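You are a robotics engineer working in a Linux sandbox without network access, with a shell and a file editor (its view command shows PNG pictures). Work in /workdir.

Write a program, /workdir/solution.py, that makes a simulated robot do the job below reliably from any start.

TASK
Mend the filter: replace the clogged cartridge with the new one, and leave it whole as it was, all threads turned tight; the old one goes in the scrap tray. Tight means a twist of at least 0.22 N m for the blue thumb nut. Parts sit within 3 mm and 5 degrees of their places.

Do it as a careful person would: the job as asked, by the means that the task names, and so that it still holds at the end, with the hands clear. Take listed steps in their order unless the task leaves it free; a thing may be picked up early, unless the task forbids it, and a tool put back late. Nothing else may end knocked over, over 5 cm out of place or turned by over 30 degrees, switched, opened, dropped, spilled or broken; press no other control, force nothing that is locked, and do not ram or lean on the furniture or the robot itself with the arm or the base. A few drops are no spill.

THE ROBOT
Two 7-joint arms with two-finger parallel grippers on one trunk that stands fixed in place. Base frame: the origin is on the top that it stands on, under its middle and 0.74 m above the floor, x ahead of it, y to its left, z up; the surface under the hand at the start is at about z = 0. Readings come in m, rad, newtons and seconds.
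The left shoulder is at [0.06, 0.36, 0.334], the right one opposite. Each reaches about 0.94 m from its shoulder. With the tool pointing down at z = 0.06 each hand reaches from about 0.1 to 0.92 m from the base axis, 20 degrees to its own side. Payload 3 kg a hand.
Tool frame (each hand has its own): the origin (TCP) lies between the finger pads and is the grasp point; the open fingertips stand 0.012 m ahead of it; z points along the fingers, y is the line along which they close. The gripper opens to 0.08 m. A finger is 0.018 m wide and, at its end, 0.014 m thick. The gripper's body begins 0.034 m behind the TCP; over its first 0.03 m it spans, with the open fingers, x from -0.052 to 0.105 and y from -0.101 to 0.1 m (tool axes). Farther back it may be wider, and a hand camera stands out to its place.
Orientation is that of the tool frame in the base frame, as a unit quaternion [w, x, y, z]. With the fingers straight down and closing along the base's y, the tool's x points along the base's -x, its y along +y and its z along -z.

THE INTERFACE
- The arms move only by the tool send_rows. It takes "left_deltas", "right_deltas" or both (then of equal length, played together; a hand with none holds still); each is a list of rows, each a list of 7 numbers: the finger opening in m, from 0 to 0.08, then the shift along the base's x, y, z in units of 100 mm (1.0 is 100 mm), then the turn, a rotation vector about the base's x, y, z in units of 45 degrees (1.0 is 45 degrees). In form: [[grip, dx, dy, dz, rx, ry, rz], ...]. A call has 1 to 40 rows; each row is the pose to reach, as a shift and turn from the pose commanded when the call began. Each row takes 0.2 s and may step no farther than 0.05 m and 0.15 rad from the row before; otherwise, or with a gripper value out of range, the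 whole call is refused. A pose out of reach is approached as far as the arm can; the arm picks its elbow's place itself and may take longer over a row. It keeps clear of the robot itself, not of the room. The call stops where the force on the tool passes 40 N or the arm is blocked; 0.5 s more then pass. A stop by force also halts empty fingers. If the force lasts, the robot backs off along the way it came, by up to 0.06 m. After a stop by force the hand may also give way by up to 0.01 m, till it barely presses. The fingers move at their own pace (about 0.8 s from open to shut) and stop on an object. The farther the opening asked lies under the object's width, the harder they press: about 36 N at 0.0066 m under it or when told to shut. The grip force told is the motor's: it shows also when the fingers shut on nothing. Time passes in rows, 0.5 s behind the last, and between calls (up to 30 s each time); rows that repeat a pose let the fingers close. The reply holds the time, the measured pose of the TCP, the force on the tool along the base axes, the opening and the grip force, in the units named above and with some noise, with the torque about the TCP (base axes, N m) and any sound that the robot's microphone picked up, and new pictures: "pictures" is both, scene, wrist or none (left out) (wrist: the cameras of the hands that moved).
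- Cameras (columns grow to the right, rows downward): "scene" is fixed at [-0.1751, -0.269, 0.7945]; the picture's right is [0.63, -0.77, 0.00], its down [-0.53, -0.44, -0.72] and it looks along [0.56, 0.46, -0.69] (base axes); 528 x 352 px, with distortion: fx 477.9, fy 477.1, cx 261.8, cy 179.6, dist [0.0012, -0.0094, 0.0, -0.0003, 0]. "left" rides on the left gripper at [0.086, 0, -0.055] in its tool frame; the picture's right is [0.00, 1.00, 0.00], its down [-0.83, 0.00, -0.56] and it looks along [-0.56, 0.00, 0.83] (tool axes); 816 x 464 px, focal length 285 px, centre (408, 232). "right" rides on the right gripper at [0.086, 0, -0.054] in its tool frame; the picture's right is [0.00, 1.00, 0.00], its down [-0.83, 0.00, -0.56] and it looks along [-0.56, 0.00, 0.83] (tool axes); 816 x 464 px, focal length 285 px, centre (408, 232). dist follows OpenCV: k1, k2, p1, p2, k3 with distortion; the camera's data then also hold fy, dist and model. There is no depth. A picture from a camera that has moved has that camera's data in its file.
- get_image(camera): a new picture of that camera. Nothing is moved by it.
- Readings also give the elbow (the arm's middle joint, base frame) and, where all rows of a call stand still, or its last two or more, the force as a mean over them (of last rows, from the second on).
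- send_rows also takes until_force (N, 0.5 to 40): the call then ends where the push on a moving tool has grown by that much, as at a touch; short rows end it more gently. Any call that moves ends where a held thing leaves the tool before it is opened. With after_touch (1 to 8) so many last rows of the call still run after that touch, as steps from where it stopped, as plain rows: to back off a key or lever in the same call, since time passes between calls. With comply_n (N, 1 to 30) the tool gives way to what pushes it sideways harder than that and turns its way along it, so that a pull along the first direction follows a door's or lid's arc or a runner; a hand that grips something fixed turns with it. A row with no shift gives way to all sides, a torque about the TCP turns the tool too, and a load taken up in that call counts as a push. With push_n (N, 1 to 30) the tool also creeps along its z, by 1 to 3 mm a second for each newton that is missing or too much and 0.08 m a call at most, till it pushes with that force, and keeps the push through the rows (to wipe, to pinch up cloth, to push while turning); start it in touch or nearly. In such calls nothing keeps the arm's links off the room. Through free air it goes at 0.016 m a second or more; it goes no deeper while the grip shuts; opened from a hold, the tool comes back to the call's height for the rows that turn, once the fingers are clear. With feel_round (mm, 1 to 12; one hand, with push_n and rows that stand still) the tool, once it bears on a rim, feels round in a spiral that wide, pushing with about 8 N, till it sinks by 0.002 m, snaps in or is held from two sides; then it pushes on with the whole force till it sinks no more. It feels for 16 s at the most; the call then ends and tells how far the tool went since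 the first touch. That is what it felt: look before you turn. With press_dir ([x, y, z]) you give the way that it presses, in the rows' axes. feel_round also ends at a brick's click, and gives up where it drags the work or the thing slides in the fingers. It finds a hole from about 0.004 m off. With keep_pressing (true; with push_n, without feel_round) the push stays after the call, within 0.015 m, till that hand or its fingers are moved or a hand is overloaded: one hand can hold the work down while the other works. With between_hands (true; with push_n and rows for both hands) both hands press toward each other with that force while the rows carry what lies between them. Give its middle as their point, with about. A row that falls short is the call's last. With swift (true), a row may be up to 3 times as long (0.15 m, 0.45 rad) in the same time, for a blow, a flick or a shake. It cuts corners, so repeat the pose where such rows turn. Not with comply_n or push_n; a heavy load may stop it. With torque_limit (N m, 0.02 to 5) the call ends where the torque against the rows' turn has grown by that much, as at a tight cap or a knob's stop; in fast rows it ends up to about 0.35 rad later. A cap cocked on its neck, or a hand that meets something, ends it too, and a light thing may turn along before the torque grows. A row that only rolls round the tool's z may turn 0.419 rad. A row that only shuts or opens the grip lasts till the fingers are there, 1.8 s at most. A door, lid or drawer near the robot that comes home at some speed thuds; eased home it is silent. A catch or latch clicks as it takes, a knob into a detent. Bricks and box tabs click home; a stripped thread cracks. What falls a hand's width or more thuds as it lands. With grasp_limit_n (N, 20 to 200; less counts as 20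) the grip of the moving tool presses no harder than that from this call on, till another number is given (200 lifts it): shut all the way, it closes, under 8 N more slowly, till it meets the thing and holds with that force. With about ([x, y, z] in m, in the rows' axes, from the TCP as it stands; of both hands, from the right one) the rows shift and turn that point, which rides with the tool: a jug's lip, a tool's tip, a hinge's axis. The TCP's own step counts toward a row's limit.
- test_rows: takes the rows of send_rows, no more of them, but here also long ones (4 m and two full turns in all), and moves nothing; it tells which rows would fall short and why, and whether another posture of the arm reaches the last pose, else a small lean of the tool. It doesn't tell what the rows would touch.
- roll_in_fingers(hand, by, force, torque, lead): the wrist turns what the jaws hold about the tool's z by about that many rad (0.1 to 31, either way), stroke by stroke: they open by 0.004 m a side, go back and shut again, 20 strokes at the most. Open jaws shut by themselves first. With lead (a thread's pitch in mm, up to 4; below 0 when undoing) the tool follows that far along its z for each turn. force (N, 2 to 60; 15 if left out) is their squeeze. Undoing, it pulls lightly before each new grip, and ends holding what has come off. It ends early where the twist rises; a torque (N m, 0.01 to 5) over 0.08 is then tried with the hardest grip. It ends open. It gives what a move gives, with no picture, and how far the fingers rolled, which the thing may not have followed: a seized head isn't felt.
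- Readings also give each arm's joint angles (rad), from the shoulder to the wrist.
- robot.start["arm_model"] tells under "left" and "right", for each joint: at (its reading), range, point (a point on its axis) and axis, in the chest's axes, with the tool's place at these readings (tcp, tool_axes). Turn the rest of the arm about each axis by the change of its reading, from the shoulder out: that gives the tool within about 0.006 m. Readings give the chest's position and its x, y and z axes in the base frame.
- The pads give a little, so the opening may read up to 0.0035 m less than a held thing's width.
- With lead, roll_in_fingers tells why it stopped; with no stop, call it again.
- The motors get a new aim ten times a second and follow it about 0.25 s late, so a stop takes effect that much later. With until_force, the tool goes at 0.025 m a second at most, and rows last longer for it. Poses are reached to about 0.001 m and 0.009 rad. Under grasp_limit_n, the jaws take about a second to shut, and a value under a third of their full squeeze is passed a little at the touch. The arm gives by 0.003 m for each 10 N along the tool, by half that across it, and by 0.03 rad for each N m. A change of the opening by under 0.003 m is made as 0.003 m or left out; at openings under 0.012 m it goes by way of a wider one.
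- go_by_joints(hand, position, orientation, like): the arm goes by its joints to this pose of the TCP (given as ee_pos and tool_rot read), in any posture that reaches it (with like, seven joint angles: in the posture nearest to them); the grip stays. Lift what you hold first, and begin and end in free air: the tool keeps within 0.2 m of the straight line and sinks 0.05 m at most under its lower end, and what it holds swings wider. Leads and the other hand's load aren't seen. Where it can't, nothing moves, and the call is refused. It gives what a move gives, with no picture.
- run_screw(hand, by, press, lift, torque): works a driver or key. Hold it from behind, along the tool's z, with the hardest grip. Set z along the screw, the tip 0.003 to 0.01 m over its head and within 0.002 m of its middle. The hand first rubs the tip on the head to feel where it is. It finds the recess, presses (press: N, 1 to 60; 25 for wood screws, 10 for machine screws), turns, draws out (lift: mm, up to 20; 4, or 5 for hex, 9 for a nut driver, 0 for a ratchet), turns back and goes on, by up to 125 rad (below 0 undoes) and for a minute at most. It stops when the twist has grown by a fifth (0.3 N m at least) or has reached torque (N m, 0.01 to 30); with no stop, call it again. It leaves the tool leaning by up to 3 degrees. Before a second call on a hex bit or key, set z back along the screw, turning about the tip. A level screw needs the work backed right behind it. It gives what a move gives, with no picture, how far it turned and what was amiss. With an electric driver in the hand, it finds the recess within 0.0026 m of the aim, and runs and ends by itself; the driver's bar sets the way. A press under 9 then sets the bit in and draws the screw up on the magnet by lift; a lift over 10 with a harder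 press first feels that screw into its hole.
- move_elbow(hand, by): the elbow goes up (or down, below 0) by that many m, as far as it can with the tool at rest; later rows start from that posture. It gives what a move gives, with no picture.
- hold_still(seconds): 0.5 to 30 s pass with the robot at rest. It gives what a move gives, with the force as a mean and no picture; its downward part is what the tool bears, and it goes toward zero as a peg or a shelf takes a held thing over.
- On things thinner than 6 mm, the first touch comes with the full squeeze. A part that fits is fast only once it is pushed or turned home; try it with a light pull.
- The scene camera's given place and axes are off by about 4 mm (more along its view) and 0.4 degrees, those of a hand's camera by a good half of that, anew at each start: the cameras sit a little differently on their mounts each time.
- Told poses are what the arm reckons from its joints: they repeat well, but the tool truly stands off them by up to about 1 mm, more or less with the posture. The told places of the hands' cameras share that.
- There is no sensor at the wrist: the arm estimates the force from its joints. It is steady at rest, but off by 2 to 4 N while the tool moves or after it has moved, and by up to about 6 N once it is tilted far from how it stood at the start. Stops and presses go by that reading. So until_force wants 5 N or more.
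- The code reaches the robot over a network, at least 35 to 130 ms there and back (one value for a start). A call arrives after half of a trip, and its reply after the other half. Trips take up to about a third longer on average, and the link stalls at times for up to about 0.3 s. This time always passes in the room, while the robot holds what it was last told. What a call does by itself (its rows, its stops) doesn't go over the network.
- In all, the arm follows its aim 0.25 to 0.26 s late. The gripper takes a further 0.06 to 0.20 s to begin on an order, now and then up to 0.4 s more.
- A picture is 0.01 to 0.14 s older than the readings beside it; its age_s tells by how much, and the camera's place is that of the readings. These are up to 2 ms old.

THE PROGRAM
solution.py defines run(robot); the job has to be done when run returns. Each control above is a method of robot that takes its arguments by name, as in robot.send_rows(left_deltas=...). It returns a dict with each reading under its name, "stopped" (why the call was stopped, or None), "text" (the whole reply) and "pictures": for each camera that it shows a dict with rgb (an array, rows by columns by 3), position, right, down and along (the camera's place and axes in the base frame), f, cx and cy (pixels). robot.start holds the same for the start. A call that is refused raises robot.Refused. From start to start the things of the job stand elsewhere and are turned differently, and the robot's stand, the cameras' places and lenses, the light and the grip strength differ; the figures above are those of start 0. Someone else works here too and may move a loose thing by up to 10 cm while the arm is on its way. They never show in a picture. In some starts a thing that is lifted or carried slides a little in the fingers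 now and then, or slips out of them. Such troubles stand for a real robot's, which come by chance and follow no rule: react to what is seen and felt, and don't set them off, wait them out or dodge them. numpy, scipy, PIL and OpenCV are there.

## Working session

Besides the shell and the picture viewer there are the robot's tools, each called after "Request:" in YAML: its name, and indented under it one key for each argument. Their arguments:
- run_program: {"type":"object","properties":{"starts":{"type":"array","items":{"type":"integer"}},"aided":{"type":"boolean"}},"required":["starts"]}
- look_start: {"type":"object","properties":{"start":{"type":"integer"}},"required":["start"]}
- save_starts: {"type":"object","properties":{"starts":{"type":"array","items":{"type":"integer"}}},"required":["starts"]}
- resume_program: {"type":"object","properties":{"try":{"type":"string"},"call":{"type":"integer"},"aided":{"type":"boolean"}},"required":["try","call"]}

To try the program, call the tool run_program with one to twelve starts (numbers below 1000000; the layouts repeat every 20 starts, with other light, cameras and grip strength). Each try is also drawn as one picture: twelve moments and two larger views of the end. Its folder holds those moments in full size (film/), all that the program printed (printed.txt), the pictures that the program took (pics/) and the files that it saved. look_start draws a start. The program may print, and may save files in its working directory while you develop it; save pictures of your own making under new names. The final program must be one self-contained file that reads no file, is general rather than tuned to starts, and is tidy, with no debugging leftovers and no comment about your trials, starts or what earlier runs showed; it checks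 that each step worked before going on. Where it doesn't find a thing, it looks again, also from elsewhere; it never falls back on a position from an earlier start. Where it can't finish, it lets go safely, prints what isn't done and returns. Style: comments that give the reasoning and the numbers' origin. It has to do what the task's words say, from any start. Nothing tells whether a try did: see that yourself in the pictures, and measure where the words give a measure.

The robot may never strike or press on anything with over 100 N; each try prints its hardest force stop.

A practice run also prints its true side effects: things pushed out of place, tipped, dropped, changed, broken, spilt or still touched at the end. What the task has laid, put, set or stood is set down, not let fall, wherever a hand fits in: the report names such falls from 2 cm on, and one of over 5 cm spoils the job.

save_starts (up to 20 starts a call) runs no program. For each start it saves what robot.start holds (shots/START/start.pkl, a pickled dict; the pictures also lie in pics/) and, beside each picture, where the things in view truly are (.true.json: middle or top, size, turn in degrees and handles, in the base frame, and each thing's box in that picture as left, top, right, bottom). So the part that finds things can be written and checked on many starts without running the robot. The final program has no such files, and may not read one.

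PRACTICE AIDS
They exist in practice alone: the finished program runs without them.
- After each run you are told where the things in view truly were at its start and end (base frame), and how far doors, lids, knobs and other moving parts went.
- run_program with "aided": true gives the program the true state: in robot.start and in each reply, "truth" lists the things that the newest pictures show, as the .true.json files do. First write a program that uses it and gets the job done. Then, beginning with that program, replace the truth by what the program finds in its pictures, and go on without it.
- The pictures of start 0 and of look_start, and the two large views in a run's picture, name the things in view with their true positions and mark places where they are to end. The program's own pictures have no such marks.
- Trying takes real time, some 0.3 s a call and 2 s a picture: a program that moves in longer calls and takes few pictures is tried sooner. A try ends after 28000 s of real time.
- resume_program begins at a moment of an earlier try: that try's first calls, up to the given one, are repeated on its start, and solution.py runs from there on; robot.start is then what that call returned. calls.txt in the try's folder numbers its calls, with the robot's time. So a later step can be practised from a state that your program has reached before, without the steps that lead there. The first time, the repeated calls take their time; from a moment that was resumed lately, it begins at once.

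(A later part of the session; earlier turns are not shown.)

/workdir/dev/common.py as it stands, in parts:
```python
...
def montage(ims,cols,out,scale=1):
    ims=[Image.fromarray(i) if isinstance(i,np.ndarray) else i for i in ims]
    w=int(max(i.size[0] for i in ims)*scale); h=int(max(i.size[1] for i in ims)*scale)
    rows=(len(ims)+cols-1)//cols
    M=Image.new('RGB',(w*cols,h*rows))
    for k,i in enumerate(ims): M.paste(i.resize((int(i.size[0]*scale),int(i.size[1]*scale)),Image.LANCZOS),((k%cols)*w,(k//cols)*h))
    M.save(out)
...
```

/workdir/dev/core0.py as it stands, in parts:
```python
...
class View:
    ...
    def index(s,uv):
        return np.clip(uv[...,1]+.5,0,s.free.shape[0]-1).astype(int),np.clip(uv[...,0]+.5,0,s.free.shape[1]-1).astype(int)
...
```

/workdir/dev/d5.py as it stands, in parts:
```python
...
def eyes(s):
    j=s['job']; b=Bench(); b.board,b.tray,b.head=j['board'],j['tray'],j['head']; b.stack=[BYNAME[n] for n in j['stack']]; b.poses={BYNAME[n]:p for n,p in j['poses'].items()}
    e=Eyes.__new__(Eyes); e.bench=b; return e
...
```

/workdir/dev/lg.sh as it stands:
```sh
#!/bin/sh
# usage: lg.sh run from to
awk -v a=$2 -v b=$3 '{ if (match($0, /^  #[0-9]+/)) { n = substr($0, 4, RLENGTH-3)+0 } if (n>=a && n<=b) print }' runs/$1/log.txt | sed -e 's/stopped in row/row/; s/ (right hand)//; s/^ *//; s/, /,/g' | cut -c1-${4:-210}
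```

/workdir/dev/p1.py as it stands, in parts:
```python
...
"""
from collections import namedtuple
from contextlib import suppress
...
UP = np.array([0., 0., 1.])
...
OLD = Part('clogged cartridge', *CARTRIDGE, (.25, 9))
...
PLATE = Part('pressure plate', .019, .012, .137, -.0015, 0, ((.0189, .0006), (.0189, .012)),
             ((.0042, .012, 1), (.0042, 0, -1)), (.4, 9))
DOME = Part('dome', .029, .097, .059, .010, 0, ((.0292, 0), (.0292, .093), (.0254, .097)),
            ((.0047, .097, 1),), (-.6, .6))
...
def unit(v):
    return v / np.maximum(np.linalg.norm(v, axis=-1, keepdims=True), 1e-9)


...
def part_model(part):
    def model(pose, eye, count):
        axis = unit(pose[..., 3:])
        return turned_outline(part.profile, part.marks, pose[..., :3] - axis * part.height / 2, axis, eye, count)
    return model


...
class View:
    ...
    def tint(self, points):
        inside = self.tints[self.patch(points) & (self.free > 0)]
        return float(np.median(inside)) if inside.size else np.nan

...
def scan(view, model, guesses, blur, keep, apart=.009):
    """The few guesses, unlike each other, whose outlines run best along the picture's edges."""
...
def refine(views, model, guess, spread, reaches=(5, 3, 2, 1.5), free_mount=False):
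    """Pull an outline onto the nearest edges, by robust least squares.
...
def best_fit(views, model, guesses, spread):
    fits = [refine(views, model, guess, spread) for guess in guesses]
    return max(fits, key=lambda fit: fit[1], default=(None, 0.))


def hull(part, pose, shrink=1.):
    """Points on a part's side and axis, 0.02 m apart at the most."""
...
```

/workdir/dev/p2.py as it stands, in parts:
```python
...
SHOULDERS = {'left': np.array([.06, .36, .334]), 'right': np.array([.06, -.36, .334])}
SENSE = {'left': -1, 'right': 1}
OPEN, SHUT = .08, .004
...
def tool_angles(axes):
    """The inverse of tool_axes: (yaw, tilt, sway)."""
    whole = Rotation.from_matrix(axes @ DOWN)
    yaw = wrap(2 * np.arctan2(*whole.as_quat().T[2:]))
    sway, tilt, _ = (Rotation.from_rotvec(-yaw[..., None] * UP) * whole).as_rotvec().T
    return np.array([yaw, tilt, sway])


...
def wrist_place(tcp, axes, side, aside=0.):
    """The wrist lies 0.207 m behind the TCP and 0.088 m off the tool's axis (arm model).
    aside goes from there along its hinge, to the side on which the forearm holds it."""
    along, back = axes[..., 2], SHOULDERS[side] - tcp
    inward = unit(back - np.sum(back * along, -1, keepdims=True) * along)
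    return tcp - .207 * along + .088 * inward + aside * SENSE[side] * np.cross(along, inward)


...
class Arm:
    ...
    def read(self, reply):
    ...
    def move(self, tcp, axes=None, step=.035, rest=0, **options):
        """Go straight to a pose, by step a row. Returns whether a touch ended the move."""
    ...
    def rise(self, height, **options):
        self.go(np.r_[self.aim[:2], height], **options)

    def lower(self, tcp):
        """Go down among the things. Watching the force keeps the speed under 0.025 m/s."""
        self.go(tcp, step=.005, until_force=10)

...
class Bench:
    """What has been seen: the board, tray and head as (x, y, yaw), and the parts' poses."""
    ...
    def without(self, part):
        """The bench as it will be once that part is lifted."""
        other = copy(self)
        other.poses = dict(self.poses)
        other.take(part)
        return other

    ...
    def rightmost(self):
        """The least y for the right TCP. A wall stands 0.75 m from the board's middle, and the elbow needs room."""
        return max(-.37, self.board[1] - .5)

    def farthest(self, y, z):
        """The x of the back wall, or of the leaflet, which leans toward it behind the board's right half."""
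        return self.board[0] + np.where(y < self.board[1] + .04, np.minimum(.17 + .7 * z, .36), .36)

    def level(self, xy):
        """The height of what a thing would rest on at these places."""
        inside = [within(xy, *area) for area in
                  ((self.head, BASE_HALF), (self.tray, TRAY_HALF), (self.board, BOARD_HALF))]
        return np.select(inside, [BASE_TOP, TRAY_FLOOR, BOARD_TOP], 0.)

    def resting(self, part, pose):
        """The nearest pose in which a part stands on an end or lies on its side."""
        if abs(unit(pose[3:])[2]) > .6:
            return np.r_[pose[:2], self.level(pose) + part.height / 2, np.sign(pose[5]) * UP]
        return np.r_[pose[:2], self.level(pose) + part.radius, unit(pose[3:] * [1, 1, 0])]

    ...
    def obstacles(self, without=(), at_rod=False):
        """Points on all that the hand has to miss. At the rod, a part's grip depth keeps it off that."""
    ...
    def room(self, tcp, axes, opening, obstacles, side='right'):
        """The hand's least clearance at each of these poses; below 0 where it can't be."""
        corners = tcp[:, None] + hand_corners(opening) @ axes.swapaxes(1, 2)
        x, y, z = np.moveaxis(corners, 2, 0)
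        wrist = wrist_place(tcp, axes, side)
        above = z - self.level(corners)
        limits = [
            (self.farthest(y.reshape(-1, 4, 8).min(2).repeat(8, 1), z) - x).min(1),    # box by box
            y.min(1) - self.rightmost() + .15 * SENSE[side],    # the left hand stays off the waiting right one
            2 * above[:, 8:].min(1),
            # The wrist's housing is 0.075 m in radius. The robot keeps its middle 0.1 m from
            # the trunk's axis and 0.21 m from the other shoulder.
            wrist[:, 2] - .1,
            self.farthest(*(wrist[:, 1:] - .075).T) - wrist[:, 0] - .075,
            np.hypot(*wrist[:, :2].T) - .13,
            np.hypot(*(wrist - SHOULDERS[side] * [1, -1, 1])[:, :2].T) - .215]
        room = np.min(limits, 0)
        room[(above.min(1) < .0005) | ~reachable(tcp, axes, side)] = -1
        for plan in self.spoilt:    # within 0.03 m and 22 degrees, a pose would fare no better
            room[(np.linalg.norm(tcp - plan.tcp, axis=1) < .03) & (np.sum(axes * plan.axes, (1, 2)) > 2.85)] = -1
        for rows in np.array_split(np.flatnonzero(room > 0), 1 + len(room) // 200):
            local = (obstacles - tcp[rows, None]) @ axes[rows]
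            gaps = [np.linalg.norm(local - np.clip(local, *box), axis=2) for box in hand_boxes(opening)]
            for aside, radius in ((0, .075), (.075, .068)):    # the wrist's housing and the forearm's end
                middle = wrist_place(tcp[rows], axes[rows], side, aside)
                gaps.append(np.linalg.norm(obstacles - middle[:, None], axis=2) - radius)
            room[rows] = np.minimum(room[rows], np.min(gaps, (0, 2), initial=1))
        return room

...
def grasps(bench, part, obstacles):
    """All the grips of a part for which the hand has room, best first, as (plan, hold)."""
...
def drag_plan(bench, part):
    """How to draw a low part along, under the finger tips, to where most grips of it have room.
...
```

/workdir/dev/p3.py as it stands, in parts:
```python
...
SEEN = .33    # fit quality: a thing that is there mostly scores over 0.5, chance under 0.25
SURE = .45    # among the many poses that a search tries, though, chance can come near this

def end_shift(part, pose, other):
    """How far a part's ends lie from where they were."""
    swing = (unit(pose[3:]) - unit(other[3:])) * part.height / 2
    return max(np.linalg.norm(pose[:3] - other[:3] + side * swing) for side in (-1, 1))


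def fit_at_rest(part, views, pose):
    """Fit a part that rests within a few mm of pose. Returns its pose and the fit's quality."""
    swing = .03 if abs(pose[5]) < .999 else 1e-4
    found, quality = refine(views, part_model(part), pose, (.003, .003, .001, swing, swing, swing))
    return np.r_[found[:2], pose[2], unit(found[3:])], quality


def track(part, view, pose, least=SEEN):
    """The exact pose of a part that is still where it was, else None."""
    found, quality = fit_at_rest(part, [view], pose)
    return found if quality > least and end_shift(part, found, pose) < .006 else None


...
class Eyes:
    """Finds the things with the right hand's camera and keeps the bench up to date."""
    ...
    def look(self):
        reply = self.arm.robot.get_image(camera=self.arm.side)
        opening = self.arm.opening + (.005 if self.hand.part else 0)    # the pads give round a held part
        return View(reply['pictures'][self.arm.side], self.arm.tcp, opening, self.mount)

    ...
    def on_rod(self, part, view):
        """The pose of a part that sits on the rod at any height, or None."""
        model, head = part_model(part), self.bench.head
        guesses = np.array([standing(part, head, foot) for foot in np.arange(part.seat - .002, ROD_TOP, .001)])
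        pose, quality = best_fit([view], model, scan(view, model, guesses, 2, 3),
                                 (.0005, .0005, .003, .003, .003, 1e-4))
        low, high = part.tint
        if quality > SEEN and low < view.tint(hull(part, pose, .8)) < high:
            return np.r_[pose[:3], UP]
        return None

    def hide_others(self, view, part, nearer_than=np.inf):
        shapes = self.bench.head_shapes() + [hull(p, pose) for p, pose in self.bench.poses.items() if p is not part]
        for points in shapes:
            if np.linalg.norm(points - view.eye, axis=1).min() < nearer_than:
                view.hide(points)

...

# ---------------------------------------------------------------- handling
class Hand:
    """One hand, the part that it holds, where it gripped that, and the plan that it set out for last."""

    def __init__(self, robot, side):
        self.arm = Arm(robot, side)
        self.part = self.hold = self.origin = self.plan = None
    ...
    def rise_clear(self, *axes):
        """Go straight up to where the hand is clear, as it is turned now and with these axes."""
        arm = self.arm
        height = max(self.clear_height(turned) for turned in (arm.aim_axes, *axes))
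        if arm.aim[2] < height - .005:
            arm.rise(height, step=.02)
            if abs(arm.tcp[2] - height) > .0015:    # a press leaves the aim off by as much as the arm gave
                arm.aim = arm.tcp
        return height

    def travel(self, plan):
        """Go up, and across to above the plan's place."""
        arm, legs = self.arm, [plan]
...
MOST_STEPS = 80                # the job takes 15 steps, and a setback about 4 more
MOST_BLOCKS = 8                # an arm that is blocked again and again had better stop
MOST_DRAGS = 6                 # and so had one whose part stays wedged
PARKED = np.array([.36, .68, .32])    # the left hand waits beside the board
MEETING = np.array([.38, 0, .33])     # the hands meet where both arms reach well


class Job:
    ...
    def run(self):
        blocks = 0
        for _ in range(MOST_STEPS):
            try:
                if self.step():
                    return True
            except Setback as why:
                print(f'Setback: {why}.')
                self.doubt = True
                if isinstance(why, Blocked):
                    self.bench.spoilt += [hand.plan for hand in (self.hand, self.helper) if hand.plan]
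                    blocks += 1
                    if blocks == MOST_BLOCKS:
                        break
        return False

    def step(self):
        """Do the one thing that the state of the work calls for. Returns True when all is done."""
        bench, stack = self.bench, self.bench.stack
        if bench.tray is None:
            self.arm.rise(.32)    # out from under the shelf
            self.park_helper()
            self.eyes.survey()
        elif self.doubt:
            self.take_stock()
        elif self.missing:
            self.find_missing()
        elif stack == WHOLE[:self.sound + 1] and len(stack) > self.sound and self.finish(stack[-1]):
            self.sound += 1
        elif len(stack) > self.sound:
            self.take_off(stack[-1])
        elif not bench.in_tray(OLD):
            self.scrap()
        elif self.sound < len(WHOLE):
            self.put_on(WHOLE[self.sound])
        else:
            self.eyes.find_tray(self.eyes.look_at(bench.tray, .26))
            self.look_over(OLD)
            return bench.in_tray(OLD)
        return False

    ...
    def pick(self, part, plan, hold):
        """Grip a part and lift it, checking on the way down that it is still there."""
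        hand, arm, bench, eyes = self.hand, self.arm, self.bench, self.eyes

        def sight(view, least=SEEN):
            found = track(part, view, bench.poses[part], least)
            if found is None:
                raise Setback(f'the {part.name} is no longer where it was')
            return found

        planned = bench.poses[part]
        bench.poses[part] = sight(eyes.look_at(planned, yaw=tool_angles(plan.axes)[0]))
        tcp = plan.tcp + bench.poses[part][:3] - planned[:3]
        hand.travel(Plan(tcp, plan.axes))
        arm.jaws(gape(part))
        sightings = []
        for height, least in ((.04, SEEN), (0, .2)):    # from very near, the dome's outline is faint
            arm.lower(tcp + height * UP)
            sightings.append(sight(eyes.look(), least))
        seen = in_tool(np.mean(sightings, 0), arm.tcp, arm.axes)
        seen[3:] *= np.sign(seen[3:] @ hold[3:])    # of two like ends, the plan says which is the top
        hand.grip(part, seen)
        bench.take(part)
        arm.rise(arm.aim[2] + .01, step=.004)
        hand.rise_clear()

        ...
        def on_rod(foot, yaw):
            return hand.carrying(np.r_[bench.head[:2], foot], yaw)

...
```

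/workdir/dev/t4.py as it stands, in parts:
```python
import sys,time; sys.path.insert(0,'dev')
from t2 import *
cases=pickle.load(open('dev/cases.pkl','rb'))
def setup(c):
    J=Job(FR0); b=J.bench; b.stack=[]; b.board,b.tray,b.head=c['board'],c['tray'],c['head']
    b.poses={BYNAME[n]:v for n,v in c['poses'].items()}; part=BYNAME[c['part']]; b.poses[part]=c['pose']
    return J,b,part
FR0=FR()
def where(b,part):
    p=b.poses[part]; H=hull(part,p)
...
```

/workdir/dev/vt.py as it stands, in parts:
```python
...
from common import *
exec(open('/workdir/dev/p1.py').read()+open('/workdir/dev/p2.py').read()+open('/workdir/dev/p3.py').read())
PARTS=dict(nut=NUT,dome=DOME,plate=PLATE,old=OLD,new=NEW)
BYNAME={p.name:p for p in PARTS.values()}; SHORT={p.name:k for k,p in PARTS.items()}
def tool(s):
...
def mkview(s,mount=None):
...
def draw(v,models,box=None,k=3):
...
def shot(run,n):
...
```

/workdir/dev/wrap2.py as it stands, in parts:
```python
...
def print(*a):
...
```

View /workdir/runs/038_start84/film.png

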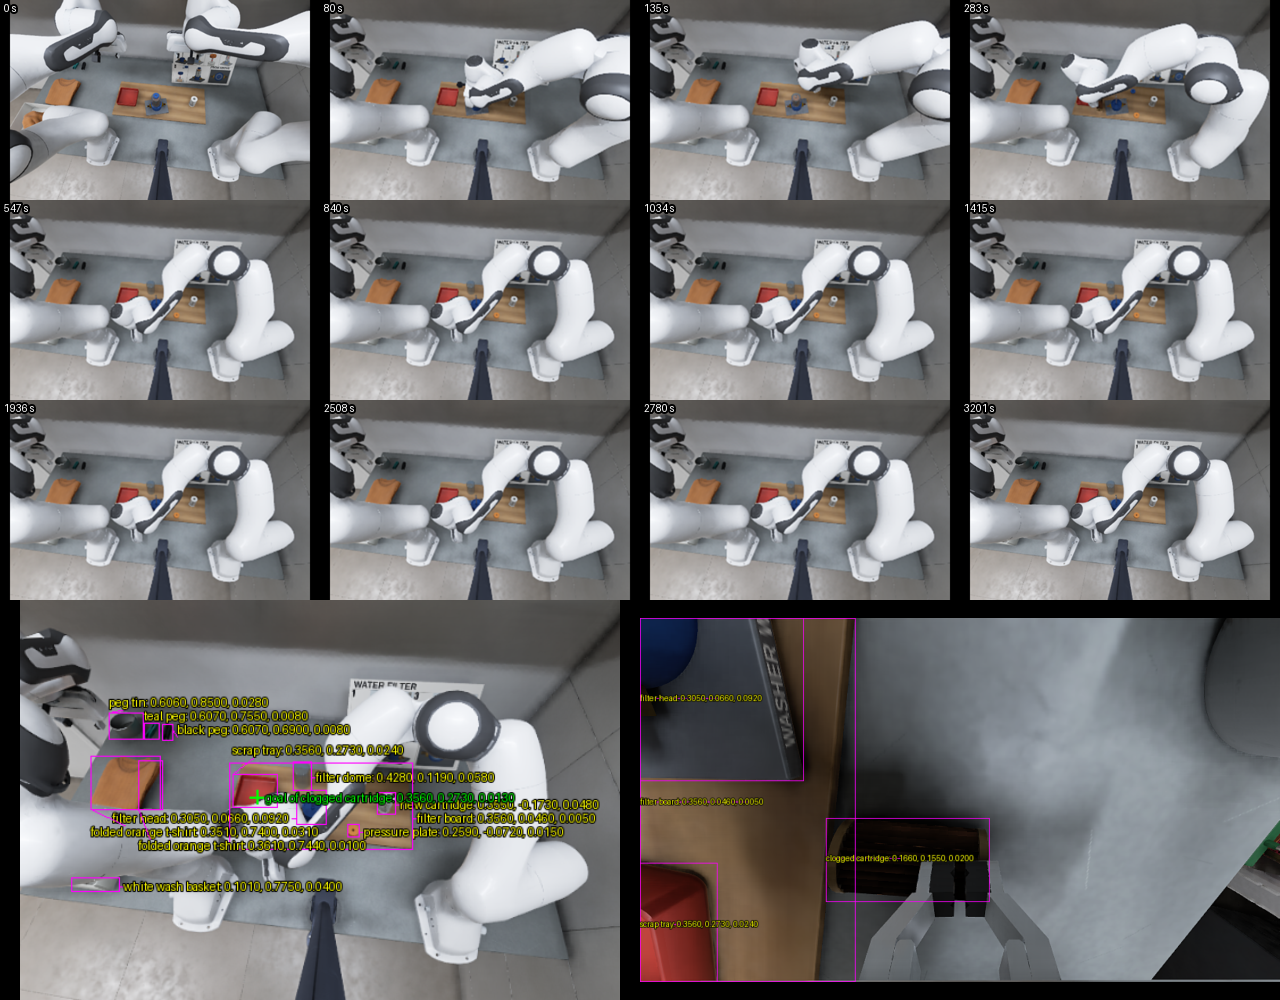

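```bash
cd /workdir/dev && cat t16.py | head -30; cat > t27.py <<'E'
from vt import *
S=[s for s in (shot('038_start84',n) for n in range(30,44)) if s['call'] in (161,173)]
s=S[0]; j=s['job']; b=Bench(); b.board,b.tray,b.head=j['board'],j['tray'],j['head']; b.stack=[]; b.poses={BYNAME[k]:v for k,v in j['poses'].items()}
print({k:v.round(3) for k,v in j['poses'].items()})
plan,shift=drag_plan(b,OLD); print(plan.tcp,np.degrees(tool_angles(plan.axes)),shift)
trial=b.without(OLD); others=trial.obstacles()
for d in np.arange(0,.17,.015):
    trial.poses[OLD]=b.resting(OLD,b.poses[OLD]+np.r_[unit(shift)*d,0,0,0])
    tcp=plan.tcp+unit(shift)*d; w=wrist_place(tcp,plan.axes,'right')
    print(round(d,3),len(grasps(trial,OLD,others)),b.room(tcp[None],plan.axes[None],SHUT,others).round(3),w.round(3),np.hypot(*w[:2]).round(3),np.hypot(*(w-SHOULDERS['left'])[:2]).round(3))
tcp,ax=tool(S[1]); print(tcp,np.degrees(tool_angles(ax)),S[1]['r']['right_elbow'],S[1]['r']['right_joint angles'],S[1]['r']['left_elbow'])
E
python t27.py
```

```text
import sys; sys.path.insert(0,'dev')
from t4 import *
from t13 import picture
def state(run):
    fs=sorted(glob.glob(f'runs/{run}/shot_*.pkl')); s=pickle.load(open(fs[-1],'rb')); j=s['job']
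    J=Job(FR0); b=J.bench; b.board,b.tray,b.head=j['board'],j['tray'],j['head']; b.stack=[BYNAME[n] for n in j['stack']]; b.poses={BYNAME[n]:v for n,v in j['poses'].items()}; J.eyes.mount=j['mount']
    views=[mkview(pickle.load(open(f,'rb'))) for f in fs[-2:]]
    return J,b,s,views
if __name__=='__main__':
  ims=[]
  for run in sys.argv[1:]:
    J,b,s,views=state(run)
    for n in list(s['job']['missing']) or [NEW.name if '107' in run else OLD.name]:
        part=BYNAME[n]; t=s['truth'][SHORT[n]]
        guesses=[np.r_[t['centre'],a] for a in ([UP] if t['tilt']<20 else np.sin(np.radians(t['tilt']))*plan_axes(np.radians(np.arange(0,360,10)))[0]+np.cos(np.radians(t['tilt']))*UP)]
        pose,q=best_fit(views,part_model(part),guesses,(.001,.001,.001,.1,.1,.1)); b.poses[part]=pose=np.r_[pose[:3],unit(pose[3:])]
        d=drag_plan(b,part)
        print(run,s['call'],s['r']['t'],[SHORT[p.name] for p in b.stack],n,pose.round(3),round(q,2),len(grasps(b,part,b.obstacles([part]))),d and (np.degrees(tool_angles(d[0].axes)).round(),d[1].round(3)),[bool(drag_plan(b.without(o),part)) for o in b.loose_parts() if o is not part])
        ims.append(picture(b,part,run))
  montage(ims,6,'dev/a.png')
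{'new cartridge': array([ 0.355, -0.173,  0.048, -0.   , -0.   ,  1.   ]), 'thumb nut': array([ 0.44 , -0.037,  0.017, -0.   ,  0.   ,  1.   ]), 'dome': array([ 0.429,  0.118,  0.058, -0.   , -0.   ,  1.   ]), 'pressure plate': array([ 0.259, -0.072,  0.015, -0.   , -0.   ,  1.   ]), 'clogged cartridge': array([ 0.304,  0.18 ,  0.03 , -0.98 , -0.2  , -0.003])}
[0.28665179 0.17100225 0.06392048] [ 1.05000000e+02  1.50000000e+01 -3.18965586e-15] [-0.16164958 -0.03308194 -0.        ]
0.0 0 [0.012] [0.242 0.142 0.283] 0.281 0.284
0.015 0 [0.013] [0.229 0.139 0.283] 0.268 0.278
0.03 4 [0.014] [0.216 0.135 0.283] 0.255 0.274
0.045 5 [0.016] [0.203 0.132 0.283] 0.242 0.269
0.06 4 [0.025] [0.19  0.128 0.284] 0.23 0.266
0.075 6 [0.038] [0.178 0.125 0.284] 0.217 0.263
0.09 8 [0.042] [0.165 0.121 0.284] 0.205 0.261
0.105 6 [0.041] [0.152 0.118 0.284] 0.193 0.259
0.12 8 [0.04] [0.14  0.115 0.285] 0.181 0.258
0.135 9 [0.039] [0.127 0.111 0.285] 0.169 0.258
0.15 8 [0.028] [0.115 0.108 0.285] 0.158 0.258
0.165 10 [0.016] [0.102 0.105 0.285] 0.146 0.259
[0.1441 0.1425 0.0536] [ 1.05010922e+02  1.51796489e+01 -5.04943586e-02] [0.282, -0.184, 0.497] [0.415, 0.906, 1.044, 2.087, -1.018, 1.121, 0.262] [0.0081, 0.385, 0.6561]
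```

```bash
cd /workdir && sh dev/lg.sh 038_start87 252 292 210 | grep -v "tuck_elbow"; grep -n "best on_rod" runs/038_start87/log.txt | cut -c1-140 | awk '{print $4,$5,$6,$7,$8,$9}' | tail -42 | head -30
```

```text
#252 t=433/489 r _send2<go<lower<lower_exactly p=[345.8,9.4,180.8] F=[-2.8,-0.2,2.3] Tz=0.12 w=0.0699 q4=2.50 q7=0.91 q3=-0.3 ey=-0.29
#253 t=434/490 r _send2<go<lower<lower_exactly p=[345.8,9.2,180.8] F=[-1.7,-1.1,2.3] Tz=0.12 w=0.007 q4=2.50 q7=0.91 q3=-0.3 ey=-0.29
PRINT DROP dome
PRINT Setback: x.
#254 t=435/492 r _send2<jaws<take_stock p=[345.8,9.2,180.7] F=[-1.7,-0.4,2.1] Tz=0.13 w=0.0192 q4=2.50 q7=0.91 q3=-0.3 ey=-0.29
#255 t=436/493 r _send2<go<rise<rise_clear p=[346.0,9.5,200.8] F=[-0.5,0.6,-2.0] Tz=-0.04 w=0.0192 q4=2.49 q7=0.93 q3=-0.3 ey=-0.30
#256 t=437/493 r _send2<go<travel<look_at p=[343.7,9.7,259.7] F=[1.4,0.1,0.2] Tz=0.04 w=0.0799 q4=2.44 q7=0.97 q3=-0.3 ey=-0.34
#257 shot 63 look_at<take_stock
fit find_flat<find_head<take_stock q=0.48 x=[344.0,9.3,849.8] [] d=[-0.6,0.0,-1.0]
#258 t=440/495 r _send2<go<travel<look_at p=[367.6,204.5,260.1] F=[0.8,-0.6,0.6] Tz=0.0 w=0.0799 q4=1.78 q7=1.01 q3=-0.3 ey=-0.19
#259 shot 64 look_at<take_stock
fit find_flat<find_tray<take_stock q=0.61 x=[368.2,203.7,-0.9] [] d=[0.2,0.2,-2.0]
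#260 t=442/497 r _send2<go<travel<look_at p=[272.9,-78.8,209.5] F=[-1.9,-0.9,0.8] Tz=0.04 w=0.0799 q4=2.83 q7=1.07 q3=-0.3 ey=-0.42
#261 shot 65 look_at<look_over<take_stock
fit fit_at_rest<track<look_over q=0.76 x=[273.8,-79.6,16.8] [-0.0,-0.0,1.0] d=[0.0,0.0,-0.2]
fit fit_at_rest<<genexpr><right_way_up q=0.53 x=[275.7,-79.5,17.3] [0.0,0.0,-1.0] d=[1.9,0.0,0.3]
fit fit_at_rest<<genexpr><right_way_up q=0.76 x=[273.8,-79.6,16.8] [-0.0,-0.0,1.0] d=[0.0,-0.0,-0.2]
fit right_way_up<look_over<take_stock q=0.01 x=[275.7,-79.6,17.0] [-0.0,0.0,-1.0] d=[0.0,-0.0,0.0]
#262 t=445/500 r _send2<go<travel<look_at p=[369.0,204.7,209.6] F=[0.7,-0.8,0.2] Tz=0.08 w=0.0799 q4=1.82 q7=0.99 q3=-0.3 ey=-0.17
#263 shot 66 look_at<look_over<take_stock
fit fit_at_rest<track<look_over q=0.68 x=[369.9,203.7,52.3] [-0.0,0.0,1.0] d=[0.4,-0.2,0.3]
#264 t=448/502 r _send2<go<travel<look_at p=[343.5,9.5,209.5] F=[-1.0,-0.4,1.2] Tz=0.13 w=0.0799 q4=2.49 q7=0.94 q3=-0.3 ey=-0.31
#265 shot 67 look_at<search<find_missing
best on_rod<search<find_missing q=0.36 x=[344.0,9.2,113.3] [-0.0,0.0,1.0] d=[0.0,-0.1,0.8]
#266 t=449/503 r _send2<go<travel<look_at p=[343.4,9.8,214.9] F=[-1.3,0.5,-0.1] Tz=0.03 w=0.0799 q4=2.48 q7=0.95 q3=-0.3 ey=-0.32
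#267 shot 68 look_at<inspect<finish
fit find_flat<find_head<inspect q=0.47 x=[344.1,9.2,849.2] [] d=[0.1,-0.1,-0.6]
best on_rod<inspect<finish q=0.38 x=[344.1,9.3,113.8] [0.0,0.001,1.0] d=[0.1,0.2,0.3]
PRINT The dome sits 6.3 mm too high,so it comes off again.
#268 t=450/505 r _send2<go<travel<look_at p=[343.6,10.0,209.9] F=[0.5,-1.9,0.3] Tz=0.09 w=0.0799 q4=2.48 q7=0.94 q3=-0.3 ey=-0.31
#269 shot 69 look_at<pick<take_off
fit fit_at_rest<track<sight q=0.39 x=[343.8,9.3,113.7] [0.0,0.0,1.0] d=[-0.3,-0.0,-0.1]
#270 t=452/507 r _send2<go<travel<pick p=[343.7,10.2,200.4] F=[0.2,-0.5,-0.2] Tz=0.08 w=0.0799 q4=2.49 q7=0.94 q3=-0.3 ey=-0.31
#271 t=452/507 r _send2<jaws<pick<take_off p=[343.7,10.2,200.6] F=[0.6,-0.7,-0.2] Tz=0.08 w=0.0799 q4=2.49 q7=0.94 q3=-0.3 ey=-0.31
#272 t=454/508 r _send2<go<lower<pick p=[343.4,10.2,191.6] F=[0.5,-1.9,-0.3] Tz=0.07 w=0.0799 q4=2.50 q7=0.93 q3=-0.3 ey=-0.30
#273 shot 70 pick<take_off
fit fit_at_rest<track<sight q=0.31 x=[343.9,9.3,113.6] [0.0,0.0,1.0] d=[0.0,0.0,-0.2]
PRINT Setback: the dome is no longer where it was.
#274 t=455/509 r _send2<go<rise<rise_clear p=[344.0,9.5,200.8] F=[-1.1,-0.9,-1.5] Tz=-0.08 w=0.0799 q4=2.49 q7=0.94 q3=-0.3 ey=-0.31
#275 t=456/510 r _send2<go<travel<look_at p=[343.8,9.4,260.3] F=[0.0,-1.5,-1.1] Tz=-0.01 w=0.0799 q4=2.44 q7=0.98 q3=-0.4 ey=-0.34
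#276 shot 71 look_at<take_stock
fit find_flat<find_head<take_stock q=0.51 x=[344.3,9.2,851.1] [] d=[0.2,0.0,1.9]
#277 t=458/512 r _send2<go<travel<look_at p=[368.0,204.2,259.5] F=[-0.5,-1.0,0.4] Tz=0.03 w=0.0799 q4=1.78 q7=1.00 q3=-0.3 ey=-0.18
#278 shot 72 look_at<take_stock
fit find_flat<find_tray<take_stock q=0.59 x=[368.0,203.4,-0.4] [] d=[-0.2,-0.4,0.5]
#279 t=461/514 r _send2<go<travel<look_at p=[273.2,-79.3,209.3] F=[0.6,0.5,1.1] Tz=0.01 w=0.0799 q4=2.84 q7=1.08 q3=-0.3 ey=-0.42
#280 shot 73 look_at<look_over<take_stock
fit fit_at_rest<track<look_over q=0.77 x=[273.8,-79.5,16.8] [-0.0,-0.0,1.0] d=[0.0,0.1,-0.2]
fit fit_at_rest<<genexpr><right_way_up q=0.52 x=[275.7,-79.5,17.3] [0.0,0.0,-1.0] d=[1.9,-0.0,0.3]
fit fit_at_rest<<genexpr><right_way_up q=0.77 x=[273.8,-79.5,16.8] [-0.0,-0.0,1.0] d=[0.0,0.0,-0.2]
fit right_way_up<look_over<take_stock q=0.01 x=[275.7,-79.5,17.0] [-0.0,0.0,-1.0] d=[0.0,-0.0,0.0]
#281 t=464/516 r _send2<go<travel<look_at p=[369.6,204.7,209.2] F=[-0.3,-2.3,-0.5] Tz=0.03 w=0.0799 q4=1.82 q7=0.98 q3=-0.3 ey=-0.17
#282 shot 74 look_at<look_over<take_stock
fit fit_at_rest<track<look_over q=0.68 x=[369.8,203.8,52.3] [-0.0,0.0,1.0] d=[-0.1,0.1,0.3]
#283 t=466/518 r _send2<go<travel<look_at p=[343.6,9.0,214.5] F=[0.3,0.5,-0.7] Tz=-0.01 w=0.0799 q4=2.48 q7=0.95 q3=-0.3 ey=-0.32
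#284 shot 75 look_at<inspect<finish
fit find_flat<find_head<inspect q=0.47 x=[344.2,8.7,849.8] [] d=[-0.1,-0.5,-1.3]
best on_rod<inspect<finish q=0.38 x=[344.2,8.9,113.7] [-0.0,0.0,1.0] d=[0.0,0.2,0.2]
PRINT The dome sits 6.2 mm too high,so it comes off again.
#285 t=468/520 r _send2<go<travel<look_at p=[343.2,9.7,209.9] F=[-1.5,-0.3,1.6] Tz=0.04 w=0.0799 q4=2.49 q7=0.94 q3=-0.3 ey=-0.31
#286 shot 76 look_at<pick<take_off
fit fit_at_rest<track<sight q=0.39 x=[343.6,9.6,113.7] [-0.0,0.0,1.0] d=[-0.6,0.7,-0.0]
#287 t=469/522 r _send2<go<travel<pick p=[343.5,9.5,201.3] F=[-1.3,-0.2,1.3] Tz=-0.01 w=0.0799 q4=2.49 q7=0.94 q3=-0.3 ey=-0.31
#288 t=470/522 r _send2<jaws<pick<take_off p=[343.5,9.6,201.4] F=[-1.4,0.0,1.4] Tz=-0.01 w=0.0799 q4=2.49 q7=0.94 q3=-0.3 ey=-0.31
#289 t=471/523 r _send2<go<lower<pick p=[343.2,9.6,192.2] F=[-0.2,0.7,1.0] Tz=0.15 w=0.0799 q4=2.50 q7=0.93 q3=-0.3 ey=-0.30
#290 shot 77 pick<take_off
fit fit_at_rest<track<sight q=0.32 x=[344.0,9.3,113.9] [-0.0,0.0,1.0] d=[0.4,-0.3,0.1]
PRINT Setback: the dome is no longer where it was.
#291 t=472/524 r _send2<go<rise<rise_clear p=[343.6,10.2,201.1] F=[-0.7,-1.7,0.7] Tz=0.04 w=0.0799 q4=2.49 q7=0.94 q3=-0.3 ey=-0.31
#292 t=473/524 r _send2<go<travel<look_at p=[343.6,9.3,259.8] F=[-0.2,-1.7,-1.5] Tz=0.04 w=0.0799 q4=2.44 q7=0.98 q3=-0.4 ey=-0.34
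q=0.73 x=[344.0, 9.2, 164.0] [0.0, 0.0,
q=0.72 x=[343.8, 9.5, 99.1] [-0.001, -0.0,
q=0.58 x=[344.2, 9.1, 144.2] [0.0, -0.0,
q=0.61 x=[344.3, 9.1, 143.7] [-0.0, -0.0,
q=0.36 x=[344.0, 9.2, 113.3] [-0.0, 0.0,
q=0.38 x=[344.1, 9.3, 113.8] [0.0, 0.001,
q=0.38 x=[344.2, 8.9, 113.7] [-0.0, 0.0,
q=0.38 x=[344.1, 9.3, 113.6] [-0.0, 0.001,
q=0.38 x=[344.2, 9.4, 114.1] [0.0, 0.001,
q=0.38 x=[344.2, 9.5, 113.8] [0.0, 0.001,
q=0.37 x=[344.0, 9.5, 113.8] [-0.0, 0.001,
q=0.39 x=[344.3, 9.3, 113.8] [-0.0, 0.001,
q=0.38 x=[343.9, 9.4, 113.9] [-0.0, 0.001,
q=0.38 x=[344.0, 9.1, 113.9] [-0.0, 0.001,
q=0.39 x=[344.1, 9.2, 113.8] [0.0, 0.001,
q=0.37 x=[344.1, 9.2, 113.9] [-0.0, 0.001,
q=0.37 x=[344.1, 9.3, 113.6] [0.0, 0.001,
q=0.37 x=[344.1, 9.1, 113.5] [0.0, 0.001,
q=0.38 x=[343.9, 9.2, 113.7] [-0.0, 0.0,
q=0.39 x=[344.1, 9.1, 113.9] [0.0, 0.001,
q=0.40 x=[344.2, 9.1, 114.0] [0.0, 0.001,
q=0.38 x=[344.2, 9.2, 114.1] [-0.0, 0.001,
q=0.39 x=[343.9, 9.4, 113.9] [0.0, 0.001,
q=0.40 x=[344.0, 9.1, 113.9] [0.0, 0.001,
q=0.39 x=[344.1, 9.2, 114.2] [0.0, 0.001,
q=0.40 x=[344.2, 9.2, 113.9] [0.0, 0.001,
q=0.38 x=[343.9, 9.1, 109.3] [0.001, 0.0,
q=0.78 x=[344.1, 9.4, 171.7] [-0.0, -0.0,
q=0.81 x=[343.9, 9.3, 169.9] [0.0, -0.0,
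q=0.76 x=[343.8, 9.4, 169.9] [0.0, -0.0,
```

```bash
cd /workdir/dev && cat > t28.py <<'E'
from vt import *
import re
for lf in sorted(glob.glob('/workdir/runs/022_*/log.txt')+glob.glob('/workdir/runs/038*/log.txt')):
    L=[]
    for l in open(lf):
        m=re.match(r'\s+(?:fit|best) (fit_at_rest<track<sight|fit_at_rest<track<look_over|on_rod<inspect\S*) q=(\S+) x=(\[.*?\])',l)
        if m:
            z=eval(m.group(3))[2]
            if 104<z<112 or 55<z<60: L.append((m.group(1).split('<')[-1][0] if m.group(1)[0]=='f' else 'R')+m.group(2)[2:])
    print(lf.split('/')[-2],*L[:16])
E
python t28.py
cat > t29.py <<'E'
from vt import *
ims=[]
for n in (68,69,70):
    s=shot('038_start87',n); v=mkview(s); pose=np.r_[.344,.0093,.1138,UP]
    for sw in (.003,.02,.05):
        x,q=refine([v],part_model(DOME),pose,(.001,.001,.003,sw,sw,1e-4)); print(n,sw,round(q,2),(x[:3]*1000).round(1),x[3:].round(3))
    ims.append(draw(v,[part_model(DOME)(x,v.eye,48)],k=3))
print(s['truth']['dome'])
montage(ims,3,'/workdir/dev/o.png',.8)
E
python t29.py
```

```text
038_start80 s56 s54 s53 l55 l64 l57 s56 s63 s62 R59
038_start81 s47 s41 s47 l35 s58 s58 s60 R50
038_start82 s52 s52 s48 l57 s58 s58 s54 R56
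038_start83 s47 s44 s45 l57 l56 l51 s51 s42 s50 l56 l56 l57 s56 s60 s53 R52
038_start84 s50 s45 s45 l55 l55
038_start85 s50 s47 s47 l63 s61 s55 s61 l64 s70 s62 s58 R52
038_start86 s43 s34 s36 l52 l52 s53 s47 s47 s53 s47 s45 R38 s38 s32 R38 s36
038_start87 s46 s42 s42 l55 l58 l57 s56 s49 s54 R38
038_start88 s54 s51 s49 l58 s58 s61 s52 s59 s62 s56 R54
038_start89 s52 s48 s53 l69 l68 l65 s69 s59 s58 R53
68 0.003 0.38 [344.2   9.3 113.7] [-0.  0.  1.]
68 0.02 0.49 [343.5   8.9 113.8] [0.022 0.013 1.   ]
68 0.05 0.49 [343.5   8.9 113.8] [0.025 0.013 1.   ]
69 0.003 0.38 [343.9   9.3 113.6] [0. 0. 1.]
69 0.02 0.47 [343.4   8.9 113.7] [0.021 0.013 1.   ]
69 0.05 0.46 [343.4   8.9 113.7] [0.025 0.014 1.   ]
70 0.003 0.31 [344.1   9.4 113.4] [-0.     0.001  1.   ]
70 0.02 0.45 [343.2   9.  113.8] [0.026 0.012 1.   ]
70 0.05 0.45 [343.2   9.  113.8] [0.027 0.013 1.   ]
{'name': 'filter dome', 'centre': [0.343, 0.009, 0.113], 'size': [0.058, 0.058, 0.097], 'yaw': -41.0, 'tilt': 2, 'foot_top_z': [0.063, 0.163]}
```

View /workdir/dev/o.png

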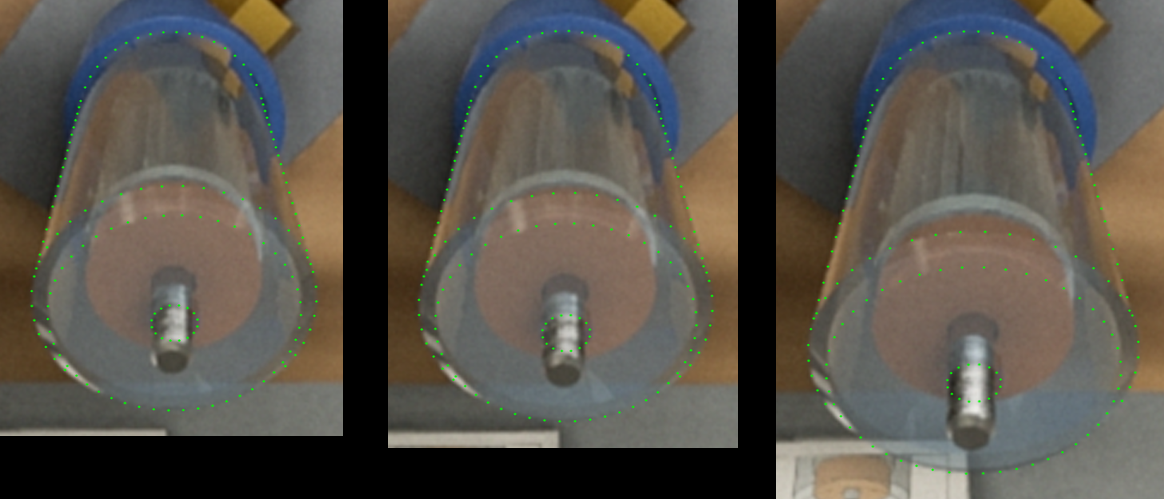

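```bash
cd /workdir/dev && cat > t30.py <<'E'
from vt import *
import re,random
random.seed(1)
# every tracked sighting in pick / look_over: quality where the part is, and with the expected pose put 8..60 mm off (as if the part had been moved)
files=[f for r in ('022','038') for f in glob.glob(f'/workdir/runs/{r}_*/shot_*pick*.pkl') if 'start84' not in f and 'start87' not in f]
R={}
for f in files:
    s=pickle.load(open(f,'rb')); j=s['job']; tcp=tool(s)[0]
    if not j['poses']: continue
    n,pose=min(j['poses'].items(),key=lambda kv:np.hypot(*(kv[1][:2]-tcp[:2]))-(.001 if j['stack'] and kv[0]==j['stack'][-1] else 0)*3)
    if n in j['stack']: n=j['stack'][-1]; pose=j['poses'][n]
    p=BYNAME[n]; v=mkview(s); k=(SHORT[n],'rod' if n in j['stack'] else 'free','far' if 'look_at' in f else 'near')
    x,q=fit_at_rest(p,[v],pose); F=[]
    for d in (.008,.012,.02,.035,.06):
        a=random.random()*6.28; g=pose+np.r_[d*np.cos(a),d*np.sin(a),0,0,0,0]
        y,qq=fit_at_rest(p,[v],g); F.append(qq*(end_shift(p,y,g)<.006))
    R.setdefault(k,[]).append((q,*F))
for k in sorted(R):
    r=np.array(R[k]); print(k,len(r),'true low',np.sort(r[:,0])[:5].round(2),'false max',r[:,1:].max(0).round(2),'p90',np.percentile(r[:,1:],90).round(2))
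E
python t30.py
```

```text
('dome', 'free', 'far') 19 true low [0.36 0.46 0.49 0.51 0.52] false max [0.45 0.31 0.23 0.13 0.23] p90 0.24
('dome', 'free', 'near') 38 true low [0.24 0.3  0.42 0.45 0.46] false max [0.33 0.41 0.42 0.14 0.35] p90 0.18
('dome', 'rod', 'far') 10 true low [0.36 0.38 0.43 0.47 0.47] false max [0.24 0.19 0.24 0.09 0.15] p90 0.19
('dome', 'rod', 'near') 19 true low [0.32 0.34 0.34 0.35 0.36] false max [0.27 0.2  0.17 0.11 0.19] p90 0.17
('new', 'free', 'far') 14 true low [0.61 0.67 0.73 0.77 0.78] false max [0.53 0.27 0.18 0.13 0.16] p90 0.17
('new', 'free', 'near') 26 true low [0.03 0.03 0.62 0.66 0.67] false max [0.27 0.28 0.17 0.13 0.11] p90 0.17
('nut', 'free', 'far') 9 true low [0.71 0.73 0.73 0.74 0.75] false max [0.23 0.24 0.07 0.17 0.05] p90 0.12
('nut', 'free', 'near') 18 true low [0.65 0.65 0.66 0.66 0.69] false max [0.16 0.18 0.15 0.21 0.18] p90 0.14
('old', 'rod', 'far') 8 true low [0.61 0.64 0.66 0.66 0.66] false max [0.38 0.18 0.25 0.1  0.19] p90 0.21
('old', 'rod', 'near') 16 true low [0.59 0.59 0.6  0.62 0.63] false max [0.45 0.42 0.16 0.19 0.09] p90 0.27
('plate', 'free', 'far') 10 true low [0.83 0.86 0.87 0.87 0.89] false max [0.39 0.09 0.09 0.09 0.07] p90 0.1
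('plate', 'free', 'near') 18 true low [0.05 0.05 0.62 0.74 0.74] false max [0.2  0.19 0.08 0.12 0.1 ] p90 0.11
('plate', 'rod', 'far') 8 true low [0.63 0.66 0.66 0.68 0.7 ] false max [0.29 0.21 0.1  0.07 0.19] p90 0.17
('plate', 'rod', 'near') 16 true low [0.67 0.68 0.68 0.69 0.7 ] false max [0.23 0.2  0.11 0.18 0.2 ] p90 0.16
```

```bash
cd /workdir && python - <<'E'
s=open('dev/p2.py').read()
old=s[s.index("        wrist = wrist_place(tcp, axes, side)\n        above"):s.index("        room = np.min(limits, 0)")]
new='''        wrist = wrist_place(tcp, axes, side)
        above = z - self.level(corners)
        shoulder, other = SHOULDERS[side][:2], SHOULDERS[side][:2] * [1, -1]
        by_trunk = shoulder + np.linspace(.5, 1, 6)[:, None, None] * (wrist[:, :2] - shoulder)
        limits = [
            (self.farthest(y.reshape(-1, 4, 8).min(2).repeat(8, 1), z) - x).min(1),    # box by box
            y.min(1) - self.rightmost() + .15 * SENSE[side],    # the left hand stays off the waiting right one
            2 * above[:, 8:].min(1),
            wrist[:, 2] - .1,    # the wrist's housing is 0.075 m in radius
            self.farthest(*(wrist[:, 1:] - .075).T) - wrist[:, 0] - .075,
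            # As seen from above, the robot keeps an arm's line 0.11 m from the trunk's axis,
            # and its wrist and the back of its hand about 0.2 m from the other shoulder.
            np.linalg.norm(by_trunk, axis=2).min(0) - .13,
            np.linalg.norm(wrist[:, :2] - other, axis=1) - .215,
            np.linalg.norm((tcp - .207 * axes[..., 2])[:, :2] - other, axis=1) - .2]
'''
s=s.replace(old,new)
open('dev/p2.py','w').write(s)

s=open('dev/p3.py').read()
s=s.replace('''SURE = .45    # among''','''FAINT = .22   # the clear dome, or a part between the fingers, scores as little as 0.3
SURE = .45    # among''')
s=s.replace('''def track(part, view, pose, least=SEEN):
    """The exact pose of a part that is still where it was, else None."""
    found, quality = fit_at_rest(part, [view], pose)
    return found if quality > least and end_shift(part, found, pose) < .006 else None
''','''def track(part, view, pose):
    """The exact pose of a part that is still where it was, else None."""
    found, quality = fit_at_rest(part, [view], pose)
    faint = part is DOME or np.linalg.norm(view.tcp - pose[:3]) < part.height / 2 + .02
    return found if quality > (FAINT if faint else SEEN) and end_shift(part, found, pose) < .006 else None
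''')
s=s.replace('''        def sight(view, least=SEEN):
            found = track(part, view, bench.poses[part], least)
''','''        def sight(view):
            found = track(part, view, bench.poses[part])
''')
s=s.replace('''        for height, least in ((.04, SEEN), (0, .2)):    # from very near, the dome's outline is faint
            arm.lower(tcp + height * UP)
            sightings.append(sight(eyes.look(), least))
''','''        for height in (.04, 0):
            arm.lower(tcp + height * UP)
            sightings.append(sight(eyes.look()))
''')
old=s[s.index("        pose, quality = best_fit([view], model, scan(view, model, guesses, 2, 3),"):s.index("    def hide_others(")]
new='''        cocked = .02 if part is DOME else .003    # a dome that is caught on the cup's rim leans by 2 degrees
        pose, quality = best_fit([view], model, scan(view, model, guesses, 2, 6, .0035),
                                 (.0005, .0005, .003, cocked, cocked, 1e-4))
        low, high = part.tint
        if quality > SEEN and low < view.tint(hull(part, pose, .8)) < high:
            return np.r_[pose[:3], unit(pose[3:])]
        return None

'''
s=s.replace(old,new)
s=s.replace('''            arm.rise(height, step=.02)
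            if abs(arm.tcp[2] - height) > .0015:''','''            try:
                arm.rise(height, step=.02)
            except Blocked:
                if not self.part:    # under a shoulder, or at the end of its reach, the arm can only rise aslant
                    arm.move(arm.aim + .03 * unit(MEETING - arm.aim), step=.005, until_force=10)
                raise
            if abs(arm.tcp[2] - height) > .0015:''')
s=s.replace('''PARKED = np.array([.36, .68, .32])    # the left hand waits beside the board
MEETING = np.array([.38, 0, .33])     # the hands meet where both arms reach well
''','')
s=s.replace('''# ---------------------------------------------------------------- handling
''','''# ---------------------------------------------------------------- handling
PARKED = np.array([.36, .68, .32])    # the left hand waits beside the board
MEETING = np.array([.38, 0, .33])     # the hands meet where both arms reach well


''')
s=s.replace('''MOST_BLOCKS = 8                # an arm that is blocked again and again had better stop
MOST_DRAGS = 6                 # and so had one whose part stays wedged
''','''MOST_REPEATS = 8               # where the same thing goes wrong again and again, the robot had better stop
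MOST_DRAGS = 6                 # and so where a part stays wedged
''')
old=s[s.index("        blocks = 0\n"):s.index("    def step(self):")]
new='''        setbacks = Counter()
        for _ in range(MOST_STEPS):
            try:
                if self.step():
                    return True
            except Setback as why:
                print(f'Setback: {why}.')
                self.doubt = True
                if blocked := isinstance(why, Blocked):
                    self.bench.spoilt += [hand.plan for hand in (self.hand, self.helper) if hand.plan]
                setbacks[blocked or str(why)] += 1
                if max(setbacks.values()) == MOST_REPEATS:
                    break
        return False

'''
s=s.replace(old,new)
open('dev/p3.py','w').write(s)
s=open('dev/p1.py').read()
s=s.replace("from collections import namedtuple","from collections import Counter, namedtuple")
open('dev/p1.py','w').write(s)
E
awk 'length>120' dev/p?.py; cd dev; python t27.py | tail -15
cat > t31.py <<'E'
from vt import *
class H: arm=None; part=None
R={}
for f in [f for r in ('020','021','022','038') for f in glob.glob(f'/workdir/runs/{r}_*/shot_*inspect*.pkl')]:
    s=pickle.load(open(f,'rb')); j=s['job']
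    if not j['stack'] or 'start87' in f and s['call']>400 and not 600<s['call']<640: continue
    b=Bench(); b.head=j['head']; e=Eyes(H,b); v=mkview(s); top=BYNAME[j['stack'][-1]]
    Q=[]
    import vt; _b=vt.best_fit
    def bf(*a):
        r=_b(*a); Q.append(r[1]); return r
    vt.best_fit=bf
    p=e.on_rod(top,v); t=s['truth'].get(SHORT[top.name])
    if t: R.setdefault(SHORT[top.name]+('*' if top is DOME and t['centre'][2]>.109 else ''),[]).append((Q[-1],np.nan if p is None else (p[2]-t['centre'][2])*1000, np.nan if p is None else np.degrees(np.hypot(*p[3:5]))))
    if top is PLATE:
        p=e.on_rod(DOME,v); R.setdefault('no dome',[]).append((Q[-1],p is not None,0))
    vt.best_fit=_b
for k,r in R.items(): r=np.array(r,float); print(k,len(r),'q',np.sort(r[:,0])[[0,1,-2,-1]].round(2),'dz',np.sort(r[:,1])[[0,1,-2,-1]].round(1),'tilt',np.sort(r[:,2])[[0,-2,-1]].round(1))
E
timeout 550 python t31.py
```

```text
{'new cartridge': array([ 0.355, -0.173,  0.048, -0.   , -0.   ,  1.   ]), 'thumb nut': array([ 0.44 , -0.037,  0.017, -0.   ,  0.   ,  1.   ]), 'dome': array([ 0.429,  0.118,  0.058, -0.   , -0.   ,  1.   ]), 'pressure plate': array([ 0.259, -0.072,  0.015, -0.   , -0.   ,  1.   ]), 'clogged cartridge': array([ 0.304,  0.18 ,  0.03 , -0.98 , -0.2  , -0.003])}
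[0.27980852 0.17495321 0.06392048] [1.50000000e+01 1.50000000e+01 1.59482793e-15] [-0.16164958 -0.03308194 -0.        ]
0.0 0 [0.007] [0.294 0.111 0.279] 0.314 0.342
0.015 0 [0.008] [0.281 0.107 0.279] 0.3 0.336
0.03 4 [0.009] [0.268 0.103 0.278] 0.287 0.33
0.045 2 [0.009] [0.254 0.099 0.278] 0.273 0.325
0.06 2 [0.01] [0.241 0.096 0.278] 0.26 0.321
0.075 2 [0.011] [0.228 0.092 0.277] 0.246 0.316
0.09 5 [0.009] [0.215 0.088 0.277] 0.233 0.313
0.105 5 [0.008] [0.202 0.085 0.276] 0.219 0.31
0.12 5 [0.007] [0.19  0.081 0.276] 0.206 0.308
0.135 3 [0.006] [0.177 0.077 0.276] 0.193 0.306
0.15 8 [0.005] [0.164 0.074 0.275] 0.18 0.304
0.165 10 [0.004] [0.151 0.07  0.275] 0.167 0.304
[0.1441 0.1425 0.0536] [ 1.05010922e+02  1.51796489e+01 -5.04943586e-02] [0.282, -0.184, 0.497] [0.415, 0.906, 1.044, 2.087, -1.018, 1.121, 0.262] [0.0081, 0.385, 0.6561]
new 28 q [0.7  0.71 0.78 0.79] dz [-0.7 -0.7  0.8  1. ] tilt [0.  0.1 0.1]
dome 26 q [0.43 0.44 0.59 0.6 ] dz [-0.7 -0.5  0.6  0.9] tilt [0.1 0.9 0.9]
nut 86 q [0.67 0.67 0.83 0.86] dz [-0.5 -0.5  2.3  2.6] tilt [0. 0. 0.]
plate 27 q [0.6 0.6 0.7 0.7] dz [-0.7 -0.2  1.2  1.2] tilt [0. 0. 0.]
no dome 27 q [0.21 0.22 0.25 0.26] dz [0. 0. 0. 0.] tilt [0. 0. 0.]
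dome* 12 q [0.44 0.45 0.49 0.51] dz [0.5 0.6 1.  1.2] tilt [1.1 1.5 1.5]
```

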